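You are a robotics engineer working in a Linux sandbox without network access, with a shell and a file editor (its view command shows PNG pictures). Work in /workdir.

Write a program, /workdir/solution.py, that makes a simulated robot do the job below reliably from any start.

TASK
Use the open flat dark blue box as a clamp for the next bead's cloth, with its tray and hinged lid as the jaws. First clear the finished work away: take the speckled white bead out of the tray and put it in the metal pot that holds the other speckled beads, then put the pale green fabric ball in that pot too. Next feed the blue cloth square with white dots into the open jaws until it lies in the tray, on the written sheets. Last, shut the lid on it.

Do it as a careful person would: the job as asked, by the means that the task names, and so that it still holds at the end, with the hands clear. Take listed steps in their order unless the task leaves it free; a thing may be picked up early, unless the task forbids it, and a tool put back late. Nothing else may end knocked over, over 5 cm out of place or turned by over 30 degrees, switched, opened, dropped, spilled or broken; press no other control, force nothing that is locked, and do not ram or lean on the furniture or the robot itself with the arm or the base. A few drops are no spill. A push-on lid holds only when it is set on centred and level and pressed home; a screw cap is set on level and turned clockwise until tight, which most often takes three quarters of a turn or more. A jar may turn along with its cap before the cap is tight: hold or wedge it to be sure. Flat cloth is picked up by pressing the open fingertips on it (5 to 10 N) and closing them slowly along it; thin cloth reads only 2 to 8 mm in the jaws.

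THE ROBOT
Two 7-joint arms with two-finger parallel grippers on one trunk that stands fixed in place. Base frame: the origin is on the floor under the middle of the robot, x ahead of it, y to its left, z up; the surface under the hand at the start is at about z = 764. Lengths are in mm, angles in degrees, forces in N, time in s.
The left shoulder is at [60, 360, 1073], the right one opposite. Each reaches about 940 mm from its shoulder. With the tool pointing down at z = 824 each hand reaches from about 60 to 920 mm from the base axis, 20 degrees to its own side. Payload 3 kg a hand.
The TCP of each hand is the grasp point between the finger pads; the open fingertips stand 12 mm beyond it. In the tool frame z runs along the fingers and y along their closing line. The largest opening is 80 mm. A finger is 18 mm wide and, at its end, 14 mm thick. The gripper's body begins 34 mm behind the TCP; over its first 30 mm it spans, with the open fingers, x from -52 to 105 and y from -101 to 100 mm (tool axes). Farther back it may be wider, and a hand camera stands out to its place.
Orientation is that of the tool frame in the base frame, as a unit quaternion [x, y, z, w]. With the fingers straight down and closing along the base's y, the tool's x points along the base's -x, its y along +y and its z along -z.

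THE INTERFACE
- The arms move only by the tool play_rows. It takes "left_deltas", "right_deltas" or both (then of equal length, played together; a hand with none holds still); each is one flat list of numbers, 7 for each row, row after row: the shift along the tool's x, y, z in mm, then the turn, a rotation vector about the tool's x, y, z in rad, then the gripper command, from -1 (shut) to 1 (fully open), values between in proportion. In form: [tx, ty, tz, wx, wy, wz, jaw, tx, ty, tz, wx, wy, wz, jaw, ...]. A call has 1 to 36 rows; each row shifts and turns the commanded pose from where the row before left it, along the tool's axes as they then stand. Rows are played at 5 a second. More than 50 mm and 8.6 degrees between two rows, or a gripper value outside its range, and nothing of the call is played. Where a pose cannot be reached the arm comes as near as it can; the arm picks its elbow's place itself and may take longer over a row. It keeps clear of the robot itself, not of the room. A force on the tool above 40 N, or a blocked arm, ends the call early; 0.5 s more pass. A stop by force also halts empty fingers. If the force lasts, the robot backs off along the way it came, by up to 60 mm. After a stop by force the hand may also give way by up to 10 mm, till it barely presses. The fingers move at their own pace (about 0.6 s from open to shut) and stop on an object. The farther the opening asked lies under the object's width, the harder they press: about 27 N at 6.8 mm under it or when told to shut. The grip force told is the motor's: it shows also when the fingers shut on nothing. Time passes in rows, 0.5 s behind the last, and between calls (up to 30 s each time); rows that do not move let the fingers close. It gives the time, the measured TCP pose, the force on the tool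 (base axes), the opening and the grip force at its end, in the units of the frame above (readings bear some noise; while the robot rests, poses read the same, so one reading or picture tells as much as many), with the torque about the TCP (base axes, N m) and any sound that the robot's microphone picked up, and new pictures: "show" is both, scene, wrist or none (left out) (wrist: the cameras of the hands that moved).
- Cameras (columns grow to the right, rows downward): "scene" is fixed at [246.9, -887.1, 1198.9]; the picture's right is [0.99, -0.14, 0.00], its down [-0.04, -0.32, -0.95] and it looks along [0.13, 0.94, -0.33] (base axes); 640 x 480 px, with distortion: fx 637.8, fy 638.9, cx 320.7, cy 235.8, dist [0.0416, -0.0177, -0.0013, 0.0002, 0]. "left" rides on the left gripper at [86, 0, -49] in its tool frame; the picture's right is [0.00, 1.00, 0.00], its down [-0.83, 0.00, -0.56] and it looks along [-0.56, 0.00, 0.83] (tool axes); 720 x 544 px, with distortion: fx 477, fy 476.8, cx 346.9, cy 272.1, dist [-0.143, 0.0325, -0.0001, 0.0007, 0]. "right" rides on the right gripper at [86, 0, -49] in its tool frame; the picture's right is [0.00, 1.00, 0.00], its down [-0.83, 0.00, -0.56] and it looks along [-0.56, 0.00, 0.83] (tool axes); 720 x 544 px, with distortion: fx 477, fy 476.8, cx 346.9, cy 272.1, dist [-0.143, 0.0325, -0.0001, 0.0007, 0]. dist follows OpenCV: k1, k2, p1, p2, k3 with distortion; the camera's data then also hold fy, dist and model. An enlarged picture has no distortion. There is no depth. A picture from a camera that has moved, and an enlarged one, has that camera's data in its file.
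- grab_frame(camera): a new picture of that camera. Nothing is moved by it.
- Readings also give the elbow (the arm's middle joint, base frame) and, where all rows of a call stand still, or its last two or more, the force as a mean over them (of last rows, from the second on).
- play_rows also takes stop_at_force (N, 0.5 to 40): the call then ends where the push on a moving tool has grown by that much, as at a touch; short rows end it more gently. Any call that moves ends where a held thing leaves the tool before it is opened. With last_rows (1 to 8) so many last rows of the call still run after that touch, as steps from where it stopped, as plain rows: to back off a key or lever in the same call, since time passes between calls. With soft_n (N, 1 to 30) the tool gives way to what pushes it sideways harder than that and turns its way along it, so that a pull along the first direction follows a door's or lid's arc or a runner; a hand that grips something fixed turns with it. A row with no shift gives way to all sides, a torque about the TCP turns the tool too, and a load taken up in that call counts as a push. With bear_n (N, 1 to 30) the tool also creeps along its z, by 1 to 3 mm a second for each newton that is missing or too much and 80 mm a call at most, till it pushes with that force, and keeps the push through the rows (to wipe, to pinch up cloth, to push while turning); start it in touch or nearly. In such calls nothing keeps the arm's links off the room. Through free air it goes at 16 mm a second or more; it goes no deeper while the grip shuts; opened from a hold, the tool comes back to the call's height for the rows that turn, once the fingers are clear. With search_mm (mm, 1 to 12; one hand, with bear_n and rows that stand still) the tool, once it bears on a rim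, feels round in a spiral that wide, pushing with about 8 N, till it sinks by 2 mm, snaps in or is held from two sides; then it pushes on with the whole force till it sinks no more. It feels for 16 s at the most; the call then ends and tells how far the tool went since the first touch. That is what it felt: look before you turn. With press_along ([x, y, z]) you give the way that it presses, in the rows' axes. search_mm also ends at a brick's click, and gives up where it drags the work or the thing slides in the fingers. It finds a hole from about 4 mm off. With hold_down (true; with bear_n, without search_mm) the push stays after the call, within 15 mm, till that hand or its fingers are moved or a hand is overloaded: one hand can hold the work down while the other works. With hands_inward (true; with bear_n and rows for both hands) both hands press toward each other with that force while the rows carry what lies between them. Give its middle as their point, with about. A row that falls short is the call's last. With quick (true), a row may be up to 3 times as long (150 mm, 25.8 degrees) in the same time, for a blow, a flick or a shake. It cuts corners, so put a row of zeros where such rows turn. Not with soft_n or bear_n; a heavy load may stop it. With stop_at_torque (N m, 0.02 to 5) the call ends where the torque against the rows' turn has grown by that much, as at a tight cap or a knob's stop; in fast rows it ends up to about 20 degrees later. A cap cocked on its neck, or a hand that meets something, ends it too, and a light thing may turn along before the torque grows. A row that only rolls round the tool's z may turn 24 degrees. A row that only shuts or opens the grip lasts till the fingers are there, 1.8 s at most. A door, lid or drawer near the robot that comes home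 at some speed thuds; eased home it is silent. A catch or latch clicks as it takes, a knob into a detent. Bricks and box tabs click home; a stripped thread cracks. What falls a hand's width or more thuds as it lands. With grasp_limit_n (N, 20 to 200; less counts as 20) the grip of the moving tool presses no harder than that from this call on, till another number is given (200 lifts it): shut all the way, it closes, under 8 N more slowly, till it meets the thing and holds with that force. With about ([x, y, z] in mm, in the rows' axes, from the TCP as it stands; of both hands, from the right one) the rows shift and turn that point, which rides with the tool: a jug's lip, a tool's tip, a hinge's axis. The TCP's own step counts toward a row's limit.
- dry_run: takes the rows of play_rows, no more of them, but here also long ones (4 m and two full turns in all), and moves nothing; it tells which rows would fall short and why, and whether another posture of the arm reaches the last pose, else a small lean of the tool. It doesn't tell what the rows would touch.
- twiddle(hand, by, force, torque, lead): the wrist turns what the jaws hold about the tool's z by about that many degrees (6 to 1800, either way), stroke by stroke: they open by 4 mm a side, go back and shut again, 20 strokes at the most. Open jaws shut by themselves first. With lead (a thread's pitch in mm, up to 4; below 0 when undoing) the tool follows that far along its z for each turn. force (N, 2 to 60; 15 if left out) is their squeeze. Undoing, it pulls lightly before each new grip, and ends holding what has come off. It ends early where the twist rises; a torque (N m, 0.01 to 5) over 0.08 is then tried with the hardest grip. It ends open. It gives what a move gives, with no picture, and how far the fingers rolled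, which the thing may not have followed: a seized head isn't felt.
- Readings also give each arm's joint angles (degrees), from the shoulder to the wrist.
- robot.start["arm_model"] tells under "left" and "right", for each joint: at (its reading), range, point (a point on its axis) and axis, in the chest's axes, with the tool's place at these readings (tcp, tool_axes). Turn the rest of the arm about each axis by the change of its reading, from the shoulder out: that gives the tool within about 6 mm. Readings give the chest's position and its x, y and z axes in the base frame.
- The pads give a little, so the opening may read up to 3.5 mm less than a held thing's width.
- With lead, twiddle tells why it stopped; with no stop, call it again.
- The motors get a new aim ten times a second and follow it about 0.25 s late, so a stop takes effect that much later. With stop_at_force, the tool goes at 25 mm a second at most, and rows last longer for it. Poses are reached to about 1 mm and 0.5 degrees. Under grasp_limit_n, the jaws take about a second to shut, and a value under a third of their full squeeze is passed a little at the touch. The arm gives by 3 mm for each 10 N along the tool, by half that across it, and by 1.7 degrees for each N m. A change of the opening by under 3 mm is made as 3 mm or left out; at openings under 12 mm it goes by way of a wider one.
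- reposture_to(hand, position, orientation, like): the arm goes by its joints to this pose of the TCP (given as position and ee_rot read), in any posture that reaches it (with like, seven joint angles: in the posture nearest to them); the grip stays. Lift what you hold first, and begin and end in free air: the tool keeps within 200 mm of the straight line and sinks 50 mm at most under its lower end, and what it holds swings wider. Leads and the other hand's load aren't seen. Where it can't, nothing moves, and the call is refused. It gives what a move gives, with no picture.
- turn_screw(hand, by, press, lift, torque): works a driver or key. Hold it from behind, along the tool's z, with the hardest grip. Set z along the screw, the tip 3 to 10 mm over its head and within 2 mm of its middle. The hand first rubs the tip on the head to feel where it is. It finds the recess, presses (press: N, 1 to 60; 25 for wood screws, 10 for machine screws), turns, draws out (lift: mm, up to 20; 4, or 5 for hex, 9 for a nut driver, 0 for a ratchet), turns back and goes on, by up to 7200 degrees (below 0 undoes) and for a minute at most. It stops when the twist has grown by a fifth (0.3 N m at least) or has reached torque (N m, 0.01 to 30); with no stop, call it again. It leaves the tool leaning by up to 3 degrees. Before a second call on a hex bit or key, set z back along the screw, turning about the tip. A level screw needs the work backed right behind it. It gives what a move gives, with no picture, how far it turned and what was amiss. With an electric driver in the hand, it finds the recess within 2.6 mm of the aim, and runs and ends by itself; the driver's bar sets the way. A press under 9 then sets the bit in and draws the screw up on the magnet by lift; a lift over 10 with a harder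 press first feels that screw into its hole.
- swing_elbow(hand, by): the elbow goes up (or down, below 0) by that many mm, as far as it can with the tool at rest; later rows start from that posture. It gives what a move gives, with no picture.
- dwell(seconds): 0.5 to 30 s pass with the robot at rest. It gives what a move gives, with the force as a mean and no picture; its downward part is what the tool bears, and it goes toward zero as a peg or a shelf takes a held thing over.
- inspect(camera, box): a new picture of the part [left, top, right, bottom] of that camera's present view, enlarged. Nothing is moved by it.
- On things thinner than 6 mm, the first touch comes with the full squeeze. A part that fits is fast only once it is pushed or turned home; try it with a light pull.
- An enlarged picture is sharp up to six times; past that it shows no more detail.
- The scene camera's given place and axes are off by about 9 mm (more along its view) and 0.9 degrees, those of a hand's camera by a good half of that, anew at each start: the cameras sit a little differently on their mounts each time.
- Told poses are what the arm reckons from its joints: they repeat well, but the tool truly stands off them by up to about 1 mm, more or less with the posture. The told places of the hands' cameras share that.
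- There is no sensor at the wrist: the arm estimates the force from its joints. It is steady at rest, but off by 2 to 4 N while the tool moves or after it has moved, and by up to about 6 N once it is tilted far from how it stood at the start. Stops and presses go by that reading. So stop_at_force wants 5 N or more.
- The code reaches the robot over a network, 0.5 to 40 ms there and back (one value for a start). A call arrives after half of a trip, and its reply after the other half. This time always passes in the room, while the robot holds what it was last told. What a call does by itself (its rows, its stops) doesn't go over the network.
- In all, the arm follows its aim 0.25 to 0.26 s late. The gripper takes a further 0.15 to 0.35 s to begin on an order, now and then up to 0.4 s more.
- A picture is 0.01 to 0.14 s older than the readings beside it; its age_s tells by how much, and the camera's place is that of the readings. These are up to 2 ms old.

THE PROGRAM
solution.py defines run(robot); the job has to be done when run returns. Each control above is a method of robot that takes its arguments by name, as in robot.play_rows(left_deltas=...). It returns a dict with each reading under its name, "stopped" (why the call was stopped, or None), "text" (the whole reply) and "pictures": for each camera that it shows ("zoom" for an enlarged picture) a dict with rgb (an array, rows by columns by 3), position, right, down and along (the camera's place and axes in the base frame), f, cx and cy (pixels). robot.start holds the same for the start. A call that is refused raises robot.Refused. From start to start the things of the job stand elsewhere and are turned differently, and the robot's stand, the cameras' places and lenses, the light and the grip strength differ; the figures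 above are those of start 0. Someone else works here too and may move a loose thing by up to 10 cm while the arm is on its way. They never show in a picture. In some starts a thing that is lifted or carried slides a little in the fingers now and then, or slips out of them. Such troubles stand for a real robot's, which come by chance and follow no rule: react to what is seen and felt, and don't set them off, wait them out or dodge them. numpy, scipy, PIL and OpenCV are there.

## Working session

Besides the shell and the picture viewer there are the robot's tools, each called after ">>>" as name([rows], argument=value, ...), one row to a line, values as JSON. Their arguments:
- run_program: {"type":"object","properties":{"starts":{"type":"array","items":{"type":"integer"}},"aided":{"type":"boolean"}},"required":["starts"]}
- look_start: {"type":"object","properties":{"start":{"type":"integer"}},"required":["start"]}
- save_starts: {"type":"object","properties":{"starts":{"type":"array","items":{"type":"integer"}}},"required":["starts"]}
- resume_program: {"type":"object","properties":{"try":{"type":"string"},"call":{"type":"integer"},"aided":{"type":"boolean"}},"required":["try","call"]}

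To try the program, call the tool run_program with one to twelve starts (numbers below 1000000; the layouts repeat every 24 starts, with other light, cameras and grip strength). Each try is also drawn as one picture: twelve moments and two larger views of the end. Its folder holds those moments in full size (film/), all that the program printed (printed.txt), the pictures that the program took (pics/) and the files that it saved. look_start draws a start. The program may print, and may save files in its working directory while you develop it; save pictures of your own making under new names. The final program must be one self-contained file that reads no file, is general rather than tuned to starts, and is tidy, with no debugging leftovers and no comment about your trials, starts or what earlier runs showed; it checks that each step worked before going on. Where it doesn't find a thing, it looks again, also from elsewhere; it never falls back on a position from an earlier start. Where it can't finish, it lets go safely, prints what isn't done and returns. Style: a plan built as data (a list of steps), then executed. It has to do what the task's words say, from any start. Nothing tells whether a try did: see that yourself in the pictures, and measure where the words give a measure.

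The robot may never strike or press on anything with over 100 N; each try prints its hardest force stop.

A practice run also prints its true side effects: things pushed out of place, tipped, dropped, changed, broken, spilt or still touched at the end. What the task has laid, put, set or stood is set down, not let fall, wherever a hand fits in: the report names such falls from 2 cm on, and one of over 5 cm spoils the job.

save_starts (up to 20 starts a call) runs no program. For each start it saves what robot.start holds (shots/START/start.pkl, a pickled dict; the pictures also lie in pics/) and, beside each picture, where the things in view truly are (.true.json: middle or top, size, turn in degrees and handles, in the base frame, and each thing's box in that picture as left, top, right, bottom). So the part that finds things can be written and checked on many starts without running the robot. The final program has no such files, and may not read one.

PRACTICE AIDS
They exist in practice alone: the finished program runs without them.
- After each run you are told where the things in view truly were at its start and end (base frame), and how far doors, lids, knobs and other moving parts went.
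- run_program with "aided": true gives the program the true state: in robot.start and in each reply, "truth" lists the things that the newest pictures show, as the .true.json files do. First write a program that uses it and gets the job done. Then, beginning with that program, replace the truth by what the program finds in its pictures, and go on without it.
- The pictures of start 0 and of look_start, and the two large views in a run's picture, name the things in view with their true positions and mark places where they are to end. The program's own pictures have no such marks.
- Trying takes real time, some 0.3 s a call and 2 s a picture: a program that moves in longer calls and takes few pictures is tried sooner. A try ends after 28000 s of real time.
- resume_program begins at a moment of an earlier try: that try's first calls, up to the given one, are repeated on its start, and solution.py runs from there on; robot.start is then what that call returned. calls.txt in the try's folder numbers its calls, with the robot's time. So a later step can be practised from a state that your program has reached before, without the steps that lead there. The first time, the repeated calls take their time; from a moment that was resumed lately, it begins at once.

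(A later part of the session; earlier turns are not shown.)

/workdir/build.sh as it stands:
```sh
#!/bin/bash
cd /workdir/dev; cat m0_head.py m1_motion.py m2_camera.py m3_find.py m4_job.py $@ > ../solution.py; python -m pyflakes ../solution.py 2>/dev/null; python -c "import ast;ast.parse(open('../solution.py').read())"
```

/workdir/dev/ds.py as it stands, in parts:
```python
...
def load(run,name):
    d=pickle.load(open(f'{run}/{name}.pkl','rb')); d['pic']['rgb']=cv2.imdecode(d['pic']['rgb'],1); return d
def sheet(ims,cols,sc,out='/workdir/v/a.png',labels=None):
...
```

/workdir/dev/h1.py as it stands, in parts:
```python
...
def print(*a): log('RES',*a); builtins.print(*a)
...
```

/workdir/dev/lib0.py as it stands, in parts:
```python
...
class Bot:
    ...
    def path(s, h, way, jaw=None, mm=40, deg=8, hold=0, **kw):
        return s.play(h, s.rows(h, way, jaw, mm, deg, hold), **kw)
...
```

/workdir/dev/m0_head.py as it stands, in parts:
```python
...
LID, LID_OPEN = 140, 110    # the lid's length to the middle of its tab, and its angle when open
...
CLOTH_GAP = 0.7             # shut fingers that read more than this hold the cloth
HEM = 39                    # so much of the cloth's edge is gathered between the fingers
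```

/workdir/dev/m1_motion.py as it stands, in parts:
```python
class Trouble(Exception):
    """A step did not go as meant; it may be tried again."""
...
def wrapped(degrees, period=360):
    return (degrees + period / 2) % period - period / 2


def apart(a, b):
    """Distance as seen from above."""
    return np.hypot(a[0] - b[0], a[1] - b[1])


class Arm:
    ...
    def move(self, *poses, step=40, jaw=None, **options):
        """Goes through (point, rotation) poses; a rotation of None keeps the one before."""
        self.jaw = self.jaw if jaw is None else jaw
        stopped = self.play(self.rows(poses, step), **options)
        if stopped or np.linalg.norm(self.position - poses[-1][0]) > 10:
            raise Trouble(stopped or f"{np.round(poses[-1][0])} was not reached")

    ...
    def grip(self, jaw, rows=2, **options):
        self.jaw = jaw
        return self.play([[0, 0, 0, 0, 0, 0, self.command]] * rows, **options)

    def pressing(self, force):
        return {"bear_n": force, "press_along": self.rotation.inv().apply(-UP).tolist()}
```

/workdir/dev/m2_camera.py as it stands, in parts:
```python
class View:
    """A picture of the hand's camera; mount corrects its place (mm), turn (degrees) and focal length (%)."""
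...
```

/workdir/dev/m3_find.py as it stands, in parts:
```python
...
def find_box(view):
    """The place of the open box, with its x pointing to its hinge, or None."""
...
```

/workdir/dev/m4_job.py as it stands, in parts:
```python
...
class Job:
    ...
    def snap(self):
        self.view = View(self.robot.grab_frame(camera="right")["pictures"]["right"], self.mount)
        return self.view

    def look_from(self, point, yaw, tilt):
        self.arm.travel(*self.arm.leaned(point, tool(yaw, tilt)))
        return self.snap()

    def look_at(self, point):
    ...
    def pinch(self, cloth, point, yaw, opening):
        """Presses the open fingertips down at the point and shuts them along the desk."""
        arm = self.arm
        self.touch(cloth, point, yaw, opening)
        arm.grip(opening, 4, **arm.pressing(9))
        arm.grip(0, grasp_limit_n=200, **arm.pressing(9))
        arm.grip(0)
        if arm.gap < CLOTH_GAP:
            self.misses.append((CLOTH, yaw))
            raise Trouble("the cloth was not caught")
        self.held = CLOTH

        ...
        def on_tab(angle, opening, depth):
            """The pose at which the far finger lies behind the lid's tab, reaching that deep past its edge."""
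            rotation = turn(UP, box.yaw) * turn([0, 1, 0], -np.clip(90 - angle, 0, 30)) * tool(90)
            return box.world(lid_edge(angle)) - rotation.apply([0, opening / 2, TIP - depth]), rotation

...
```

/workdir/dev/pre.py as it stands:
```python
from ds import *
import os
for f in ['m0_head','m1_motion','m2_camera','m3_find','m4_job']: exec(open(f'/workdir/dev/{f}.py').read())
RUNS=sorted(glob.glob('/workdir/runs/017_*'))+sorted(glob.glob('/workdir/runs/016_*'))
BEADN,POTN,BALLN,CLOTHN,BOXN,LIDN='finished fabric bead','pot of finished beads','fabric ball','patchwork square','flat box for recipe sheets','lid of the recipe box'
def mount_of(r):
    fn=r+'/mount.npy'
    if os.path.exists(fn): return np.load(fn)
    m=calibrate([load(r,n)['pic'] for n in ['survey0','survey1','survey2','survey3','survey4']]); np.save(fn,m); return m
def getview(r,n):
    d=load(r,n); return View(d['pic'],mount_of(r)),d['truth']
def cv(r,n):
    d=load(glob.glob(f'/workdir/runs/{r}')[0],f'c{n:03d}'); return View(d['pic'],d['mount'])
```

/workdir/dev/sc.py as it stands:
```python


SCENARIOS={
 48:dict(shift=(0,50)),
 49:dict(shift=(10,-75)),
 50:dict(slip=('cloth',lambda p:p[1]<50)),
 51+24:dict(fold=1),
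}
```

```bash
cd /workdir && cat dev/xh.py dev/x6.py; cat dev/ds.py; ls runs/027_start48 | head -50; cat runs/027_start48/log.txt | cut -c1-170
```

```text
import os, builtins
START=int(os.getcwd().split('start')[-1].split('_')[0])
_LOG=open('log.txt','w')
def log(*a): builtins.print(*a,file=_LOG); _LOG.flush()
class Spy:
    def __init__(s,r): s.r=r; s.start=r.start; s.Refused=r.Refused; s.truth={}
    def __getattr__(s,name):
        def call(**kw):
            rep=getattr(s.r,name)(**kw)
            for t in rep.get('truth') or []: s.truth[t['name']]=t
            return rep
        return call

def zoom(robot,p,half=16,name=None):
    c=robot.start['pictures']['scene']; v=View(c).pixels(np.array(p,float))
    r=robot.inspect(camera='scene',box=[int(v[0]-half),int(v[1]-half*.75),int(v[0]+half),int(v[1]+half*.75)])
    cv2.imwrite(name,r['pictures']['zoom']['rgb'][...,::-1])
def true_edge(robot,way):
    C=np.array(robot.truth['patchwork square']['own_corners'])[:,:2]; c=C.mean(0)
    i=max(range(4),key=lambda i:((C[i]+C[i-1])/2-c)@heading(way)[:2])
    return (C[i]+C[i-1])/2

BASE=dict(d=31,off=0,run=10,bear=9,r0=0,slow=6,pitch=0)
VARIANTS=[dict(r0=1.5),dict(r0=3),dict(r0=1.5,bear=20),dict(bear=20)]
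def probe(robot,arm,n,way,d,off,run,bear,r0,slow,pitch):
    T=lambda: robot.truth['patchwork square']
    C=np.array(T()['own_corners'])[:,:2]; cc=C.mean(0)
    i=max(range(4),key=lambda i:((C[i]+C[i-1])/2-cc)@heading(way)[:2]); m=(C[i]+C[i-1])/2
    way=way+wrapped(bearing(C[i]-C[i-1])-way,90); was=(T()['top_z'],T()['lies_open'])
    g=d+run; R0=tool(wrapped(way+90-45,180)+45,pitch); ax=heading(way+90)
    point=at(m,TABLE+TIP)+heading(way)*(g/2-d)+ax*off
    arm.move((point+30*UP,turn(ax,r0)*R0),(point+10*UP,None),jaw=g)
    arm.feel(point-6*UP,point[2]+6,step=2); arm.grip(g,5,**arm.pressing(bear)); z0=arm.position[2]; tq=np.array(arm.reading['right_ft_torque'])@ax
    def pic(k):
        r=robot.inspect(camera='right',box=[200,280,500,544]); cv2.imwrite(f'z{n}{k}.png',r['pictures']['zoom']['rgb'][...,::-1]); return T()['top_z']-760
    arm.jaw=0; arm.play([[0,0,0,0,0,0,x/40-1] for x in (list(np.arange(g-slow,3.5,-slow)) if slow else [])+[0,0]],grasp_limit_n=200,**arm.pressing(bear))
    arm.grip(0); top=pic(0); gap=arm.gap; z1=arm.position[2]
    arm.grip(g,2,**arm.pressing(9)); arm.move((at(arm.position,810),R0),show='wrist')
    return was,z0,z1,'tq',round(tq,2),'top',top,'gap',gap
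def run(robot):
    robot=Spy(robot); arm=Arm(robot,'right'); Arm(robot,'left').move((PARKED,tool()))
    arm.travel(*arm.aimed(np.array([370.,290,760]))); robot.grab_frame(camera='right'); arm.move((np.array([370.,290,830]),tool()))
    for n,way in enumerate([-90,90,180,0]):
        k=(n+START//24)%len(VARIANTS)
        try: log('T',n,'V',k,*probe(robot,arm,n,way,**{**BASE,**VARIANTS[k]}))
        except Trouble as t: log(t)
    arm.move((np.array([250.,200,1000]),tool(0,-50))); 
import pickle,cv2,numpy as np,glob
np.set_printoptions(precision=1,suppress=True,linewidth=170)
def load(run,name):
    d=pickle.load(open(f'{run}/{name}.pkl','rb')); d['pic']['rgb']=cv2.imdecode(d['pic']['rgb'],1); return d
def sheet(ims,cols,sc,out='/workdir/v/a.png',labels=None):
    ims=[cv2.resize(np.ascontiguousarray(i if i.ndim==3 else np.dstack([i]*3)).astype(np.uint8),None,fx=sc,fy=sc,interpolation=cv2.INTER_AREA) for i in ims]
    H=max(i.shape[0] for i in ims);W=max(i.shape[1] for i in ims);rows=(len(ims)+cols-1)//cols
    M=np.zeros((rows*H,cols*W,3),np.uint8)
    for k,i in enumerate(ims):
        r,c=divmod(k,cols); M[r*H:r*H+i.shape[0],c*W:c*W+i.shape[1]]=i
        if labels: cv2.putText(M,str(labels[k]),(c*W+3,r*H+12),0,0.42,(255,255,0),1)
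    cv2.imwrite(out,M[...,::-1])
c003.pkl
c005.pkl
c007.pkl
c009.pkl
c011.pkl
c013.pkl
c015.pkl
c020.pkl
c026.pkl
c028.pkl
c030.pkl
c035.pkl
c041.pkl
c043.pkl
c050.pkl
c052.pkl
c054.pkl
c056.pkl
c063.pkl
c065.pkl
c067.pkl
c076.pkl
c082.pkl
c084.pkl
c086.pkl
c097.pkl
calls.txt
film
film.png
log.txt
pics
printed.txt
solution.py
1 t=2.9 _pp/move/survey l [ 350.5  599.4 1100.3] gap 80.1 F [-3.3 -1.  -0.6] stop=None
2 t=5.2 _pp/move/travel r [ 345.4 -280.1 1079.9] gap 80.1 F [0.9 0.5 0. ] stop=None
3 snap ['look_from', 'survey', 'carry_out'] []
4 t=7.7 _pp/move/travel r [ 539.4 -220.4 1080.1] gap 80.1 F [-1.1  0.4  0.9] stop=None
5 snap ['look_from', 'survey', 'carry_out'] []
6 t=9.7 _pp/move/travel r [ 540.2   20.4 1080.8] gap 80.1 F [-0.3 -0.1 -0.1] stop=None
7 snap ['look_from', 'survey', 'carry_out'] []
8 t=13.4 _pp/move/travel r [ 470.3  199.9 1079.8] gap 80.1 F [ 0.  -0.2  0.2] stop=None
9 snap ['look_from', 'survey', 'carry_out'] []
10 t=16.3 _pp/move/travel r [ 370.1   89.5 1070.2] gap 80.1 F [ 0.2 -0.2 -0.9] stop=None
11 snap ['look_from', 'survey', 'carry_out'] []
12 t=24.4 _pp/move/travel r [427.  141.  977.1] gap 80.1 F [-0.6  0.1 -0.6] stop=None
13 snap ['look_at', 'find', '_f'] []
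found white bead [387.1 138.7] 0.0 was [386.9 140.1]
14 t=26.8 _pp/move/travel r [386.7 139.2 850.5] gap 54.9 F [-0.2  0.7  1.4] stop=None
15 snap ['pick', 'put_in_pot', 'carry_out'] []
16 t=31.2 _pp/feel/pick r [387.4 139.2 783.9] gap 54.9 F [-0.6  0.   1.6] stop=stopped in row 18 (right hand): the force on the tool changed by as much as was asked; the
17 t=33.7 _pp/grip/pick r [387.4 138.9 783.8] gap 17.9 F [-1.2  0.1  1.3] stop=None
18 t=35.0 _pp/move/pick r [387.  138.7 851.1] gap 17.9 F [-1.2  0.7  0.8] stop=None
19 t=38.2 _pp/move/travel r [ 271.6 -284.3  864.7] gap 17.9 F [0.6 0.9 0.4] stop=None
20 snap ['set_in_pot', 'put_in_pot', 'carry_out'] []
21 t=40.2 _pp/move/set_in_pot r [ 271.2 -283.3  839.8] gap 17.9 F [-0.1  1.   0.6] stop=None
22 t=44.1 _pp/feel/set_in_pot r [ 271.3 -283.3  808.9] gap 17.9 F [-0.6 -0.1  0.7] stop=stopped in row 17 (right hand): the force on the tool changed by as much as was as
23 t=45.4 _pp/grip/set_in_pot r [ 271.2 -283.3  808.9] gap 35.0 F [-0.6 -0.1  0.3] stop=None
24 t=46.5 _pp/move/set_in_pot r [ 270.8 -283.4  865.3] gap 35.0 F [-0.4  0.4  0.5] stop=None
25 t=48.2 _pp/move/travel r [ 311.5 -284.1  997.3] gap 79.5 F [-0.7  0.8 -0.1] stop=None
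26 snap ['look_at', 'find', '_f'] []
found pot of beads [ 271.  -282.5] 0.0 was [ 270.5 -283.6]
27 t=51.4 _pp/move/travel r [690.8  10.  980.6] gap 79.5 F [ 0.7  0.4 -0.3] stop=None
28 snap ['look_at', 'find', '_f'] []
found green ball [654.5  29.4] 0.0 was [655.1  29.2]
29 t=56.0 _pp/move/travel r [654.2  29.6 855.1] gap 64.7 F [-1.2  0.1  1.2] stop=None
30 snap ['pick', 'put_in_pot', 'carry_out'] []
31 t=60.1 _pp/feel/pick r [654.8  29.1 784.3] gap 64.7 F [-0.3  0.2  0.7] stop=None
32 t=62.4 _pp/grip/pick r [654.9  29.  784.3] gap 24.6 F [-0.3 -0.5  0.7] stop=None
33 t=63.7 _pp/move/pick r [653.5  28.4 855. ] gap 23.5 F [ 0.6 -0.3  0.1] stop=None
34 t=68.3 _pp/move/travel r [ 272.5 -283.7  863.4] gap 23.5 F [-0.8 -0.8 -0.1] stop=None
35 snap ['set_in_pot', 'put_in_pot', 'carry_out'] []
36 t=70.3 _pp/move/set_in_pot r [ 271.1 -283.1  838.8] gap 23.5 F [-0.4 -0.5  1. ] stop=None
37 t=73.7 _pp/feel/set_in_pot r [ 272.2 -282.6  815.6] gap 23.5 F [-1.1  0.2  1.3] stop=stopped in row 15 (right hand): the force on the tool changed by as much as was as
38 t=75.0 _pp/grip/set_in_pot r [ 272.2 -282.6  815.6] gap 44.5 F [-1.1  0.1  1.1] stop=None
39 t=76.1 _pp/move/set_in_pot r [ 270.1 -282.6  865. ] gap 44.5 F [-0.3  0.7  0. ] stop=None
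40 t=77.8 _pp/move/travel r [ 312.3 -283.   997.1] gap 80.1 F [-0.7  0.2  0.3] stop=None
41 snap ['look_at', 'find', '_f'] []
found pot of beads [ 270.6 -282. ] 0.0 was [ 271.  -282.5]
42 t=81.7 _pp/move/travel r [359.  347.6 959. ] gap 80.1 F [-0.7 -0.5 -0.5] stop=None
43 snap ['look_at', 'find', '_f'] []
RES MOVED dotted cloth [369.3 388.9] 4.1 was [370.3 373.9]
44 t=83.7 _pp/move/travel r [351.8 348.3 791.6] gap 24.6 F [-0.2 -0.6 -0.2] stop=None
45 t=86.4 _pp/feel/_feed r [353.3 348.4 774.5] gap 10.1 F [-0.8  0.3  0.8] stop=stopped in row 11 (right hand): the force on the tool changed by as much as was asked; the
46 t=87.5 _pp/grip/_feed r [353.4 348.9 774.6] gap 10.1 F [-1.2 -1.5  6.8] stop=None
47 t=89.8 _pp/_feed/carry_out r [354.1 398.2 774.5] gap 10.1 F [-0.3 -1.2  7.6] stop=None
48 t=90.7 _pp/move/rise r [353.  398.1 845.9] gap 10.1 F [-0.7  0.3 -0.7] stop=None
RES shifted
49 t=93.8 _pp/move/travel r [449.6 168.6 964.8] gap 79.8 F [ 0.   1.1 -0.1] stop=None
50 snap ['look_at', 'find', '_f'] []
found open box [409.1 168.7] 0.0 was [409.  168.4]
51 t=96.5 _pp/move/travel r [358.  361.6 959.5] gap 79.8 F [ 0.7 -0.7 -0.1] stop=None
52 snap ['look_at', 'find', '_f'] []
53 t=97.5 _pp/move/travel r [345.  373.4 959.6] gap 79.8 F [-0.3  0.7  1.2] stop=None
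54 snap ['look_at', 'find', '_f'] []
RES MOVED dotted cloth [369.8 438.3] 3.3 was [369.3 388.9]
55 t=98.9 _pp/move/travel r [346.  396.8 839.7] gap 40.6 F [1.  0.  1.2] stop=None
56 snap ['touch', 'slide', 'feed_cloth'] []
57 t=100.0 _pp/move/touch r [354.7 413.6 787.7] gap 11.8 F [-0.1  1.3 -0.1] stop=None
58 t=102.3 _pp/feel/touch r [354.3 414.8 775.4] gap 9.2 F [-0.4  0.4  1. ] stop=stopped in row 9 (right hand): the force on the tool changed by as much as was asked; the 
59 t=103.4 _pp/grip/slide r [354.3 414.8 775.3] gap 9.2 F [-0.1  0.6  4.6] stop=None
60 t=106.9 _pp/slide/feed_cloth r [373.2 330.9 775.3] gap 9.2 F [-1.1  2.2  6.6] stop=None
61 t=108.0 _pp/move/rise r [373.7 329.9 815.9] gap 9.2 F [-0.9  0.5  0.4] stop=None
62 t=109.8 _pp/move/travel r [344.6 372.9 960.5] gap 80.1 F [0.  0.6 0.3] stop=None
63 snap ['look_at', 'find', '_f'] []
64 t=112.3 _pp/move/travel r [359.2 355.1 959.5] gap 80.1 F [ 0.1  0.6 -0.8] stop=None
65 snap ['look_at', 'find', '_f'] []
RES MOVED dotted cloth [389.3 353.9] 3.4 was [369.8 438.3]
66 t=113.9 _pp/move/travel r [392.7 313.7 842.7] gap 49.0 F [-1.3 -0.6  0.5] stop=None
67 snap ['touch', 'pinch', '_p'] []
68 t=114.9 _pp/move/touch r [390.8 314.2 788.5] gap 49.0 F [-0.3  1.1  1.9] stop=None
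69 t=117.5 _pp/feel/touch r [392.  315.3 773.2] gap 49.0 F [0.1 0.2 1.1] stop=stopped in row 11 (right hand): the force on the tool changed by as much as was asked; the
70 t=118.8 _pp/grip/pinch r [392.2 315.4 772.8] gap 48.7 F [-1.3 -1.6  8.9] stop=None
71 t=120.7 _pp/grip/pinch r [392.7 316.3 773.4] gap 1.7 F [-2.   0.1 10.1] stop=None
72 t=121.6 _pp/grip/pinch r [392.7 316.3 773.4] gap 1.7 F [-1.9  0.3  9.8] stop=None
RES pinch [391.7 314.2] 3 49 gap 1.7
73 t=123.7 _pp/carry/draw_in r [392.1 302.4 825.6] gap 1.7 F [ 0.8 -0.1  0.3] stop=None
74 t=124.6 _pp/carry/draw_in r [411.9 301.  831.2] gap 1.7 F [-0.2  0.   0.7] stop=None
75 t=125.7 _pp/carry/draw_in r [410.  266.2 831.7] gap 1.7 F [-0.7  0.8  0.7] stop=None
76 snap ['draw_in', 'feed_cloth', '_feed'] []
RES tail None
77 t=128.0 _pp/carry/draw_in r [410.1 183.5 831.6] gap 1.7 F [0.  1.1 1.3] stop=None
78 t=129.9 _pp/carry/lay_down r [410.3 142.5 781.6] gap 1.7 F [0.1 0.  0.6] stop=None
79 t=131.2 _pp/grip/lay_down r [410.3 142.6 781.7] gap 15.7 F [0.1 0.1 0.6] stop=None
80 t=132.5 _pp/move/rise r [410.1 142.1 813. ] gap 15.7 F [0.5 0.1 0.6] stop=None
81 t=134.4 _pp/move/travel r [449.8 169.  964.1] gap 79.5 F [-0.1  0.5  0.4] stop=None
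82 snap ['look_at', 'find', '_f'] []
found open box [409.5 168.9] 0.0 was [409.1 168.7]
RES in tray True 0.66 [60.7 53. ] (0.82, 780.0)
83 t=135.6 _pp/move/travel r [450.1 169.  963.6] gap 79.5 F [-0.5 -1.   0.5] stop=None
84 snap ['look_at', 'find', '_f'] []
found open box [409.2 168.7] 0.0 was [409.5 168.9]
85 t=138.8 _pp/move/travel r [525.2 168.9 961.1] gap 39.5 F [-0.7 -0.1  0.9] stop=None
86 snap ['shut_lid', 'carry_out', 'run'] []
87 t=141.9 _pp/move/shut_lid r [524.2 168.8 899.4] gap 39.5 F [-0.1  0.1  1.1] stop=None
88 t=144.6 _pp/move/shut_lid r [408.  169.  887.7] gap 19.6 F [0.6 1.3 0.2] stop=None
89 t=146.3 _pp/grip/shut_lid r [408.  169.  887.7] gap 70.3 F [0.6 1.2 0.1] stop=None
90 t=148.6 _pp/move/shut_lid r [367.2 168.7 809.9] gap 70.3 F [-0.7  0.1  1.2] stop=None
91 t=150.5 _pp/move/shut_lid r [346.8 168.4 809.9] gap 70.3 F [0.6 1.2 1. ] stop=None
92 t=151.4 _pp/move/shut_lid r [332.2 168.2 850.3] gap 70.3 F [-0.1 -0.1  0.7] stop=None
93 t=153.1 _pp/move/press_lid r [358.3 168.8 803. ] gap 0.0 F [-0.6 -0.2  0.6] stop=None
94 t=156.0 _pp/feel/g r [360.2 169.  786.2] gap 0.0 F [ 0.2 -0.3  1.5] stop=stopped in row 11 (right hand): the force on the tool changed by as much as was asked; the
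RES lid felt at 786.2
95 t=156.9 _pp/move/rise r [359.9 168.5 823.9] gap 0.0 F [ 0.1 -0.3  0.5] stop=None
96 t=160.6 _pp/move/travel r [449.8 170.2 971.8] gap 79.8 F [ 0.  -0.1 -0.1] stop=None
97 snap ['look_at', 'lid_is_shut', 'carry_out'] []
RES The job is done.
mount [-3.5 -0.7  4.1  0.5  0.1 -0.3 -0.1]
```

```bash
cd /workdir/dev && cat > t.py <<'EOF'
from pre import *
ims=[];lab=[]
for r in sorted(glob.glob('/workdir/runs/027_*'))+sorted(glob.glob('/workdir/runs/026_*')):
    for f in sorted(glob.glob(r+'/c*.pkl')):
        d=load(r,os.path.basename(f)[:-4])
        if d['stack'][1]=='shut_lid':
            v=View(d['pic'],d['mount']); b=find_box(v)
            print(r,f[-8:],b and (b.centre,b.yaw)); ims.append(v.rgb); lab.append(r[-8:])
sheet(ims,3,0.6,labels=lab)
EOF
python t.py
```

```text
/workdir/runs/027_start48 c086.pkl (array([408.8, 169.3,   0. ]), np.float64(0.5450891653702059))
/workdir/runs/027_start49 c101.pkl (array([410. ,  70.7,   0. ]), np.float64(-0.30808574181061477))
/workdir/runs/027_start50 c091.pkl (array([409.2, 120.9,   0. ]), np.float64(-0.012985394604189912))
/workdir/runs/027_start75 c094.pkl (array([409.3,  70.5,   0. ]), np.float64(-0.24880179117275492))
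/workdir/runs/026_start40012 c062.pkl (array([409.5,  70.7,   0. ]), np.float64(0.3193419317276357))
```

View /workdir/v/a.png

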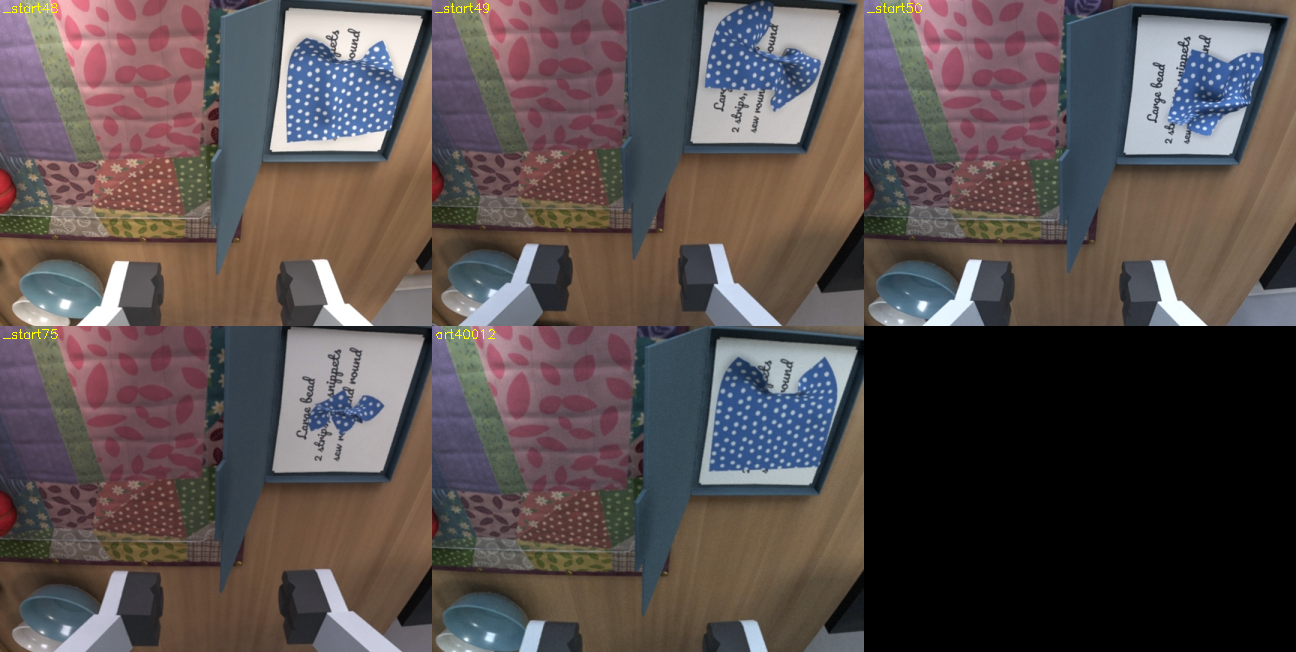

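```bash
cd /workdir/dev && python - <<'EOF'
s=open('m4_job.py').read()
s=s.replace("""        self.snap()
        arm.move(on_tab(LID_OPEN, 0, 16)""","""        seen = find_box(self.snap())
        if not seen or apart(seen.centre, box.centre) > 6 or abs(wrapped(seen.yaw - box.yaw)) > 5:
            raise Trouble("the box is no longer under the hand")
        arm.move(on_tab(LID_OPEN, 0, 16)""")
s=s.replace("""        arm.grip(opening, 4, **arm.pressing(9))
        arm.grip(0, grasp_limit_n=200, **arm.pressing(9))
""","""        arm.grip(opening, 5, **arm.pressing(2 * FINGER_PRESS))
        arm.grip(0, grasp_limit_n=200, **arm.pressing(2 * FINGER_PRESS))
""")
open('m4_job.py','w').write(s)
s=open('m0_head.py').read()
s=s.replace("HEM = 39                    # so much of the cloth's edge is gathered between the fingers\n","HEM = 31                    # so much of the cloth's edge is gathered between the fingers\nFINGER_PRESS = 9            # each fingertip bears with this force (N) while it gathers the cloth\n")
open('m0_head.py','w').write(s)
open('sc.py','w').write("\n\nSCENARIOS={\n 99:dict(fold=1),\n 100:dict(slip=('bead',lambda p:p[1]<-120)),\n 104:dict(slip=('ball',lambda p:p[2]>830)),\n}\n")
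EOF
cd .. && ./build.sh sc.py h1.py
```

```text
(no output)
```

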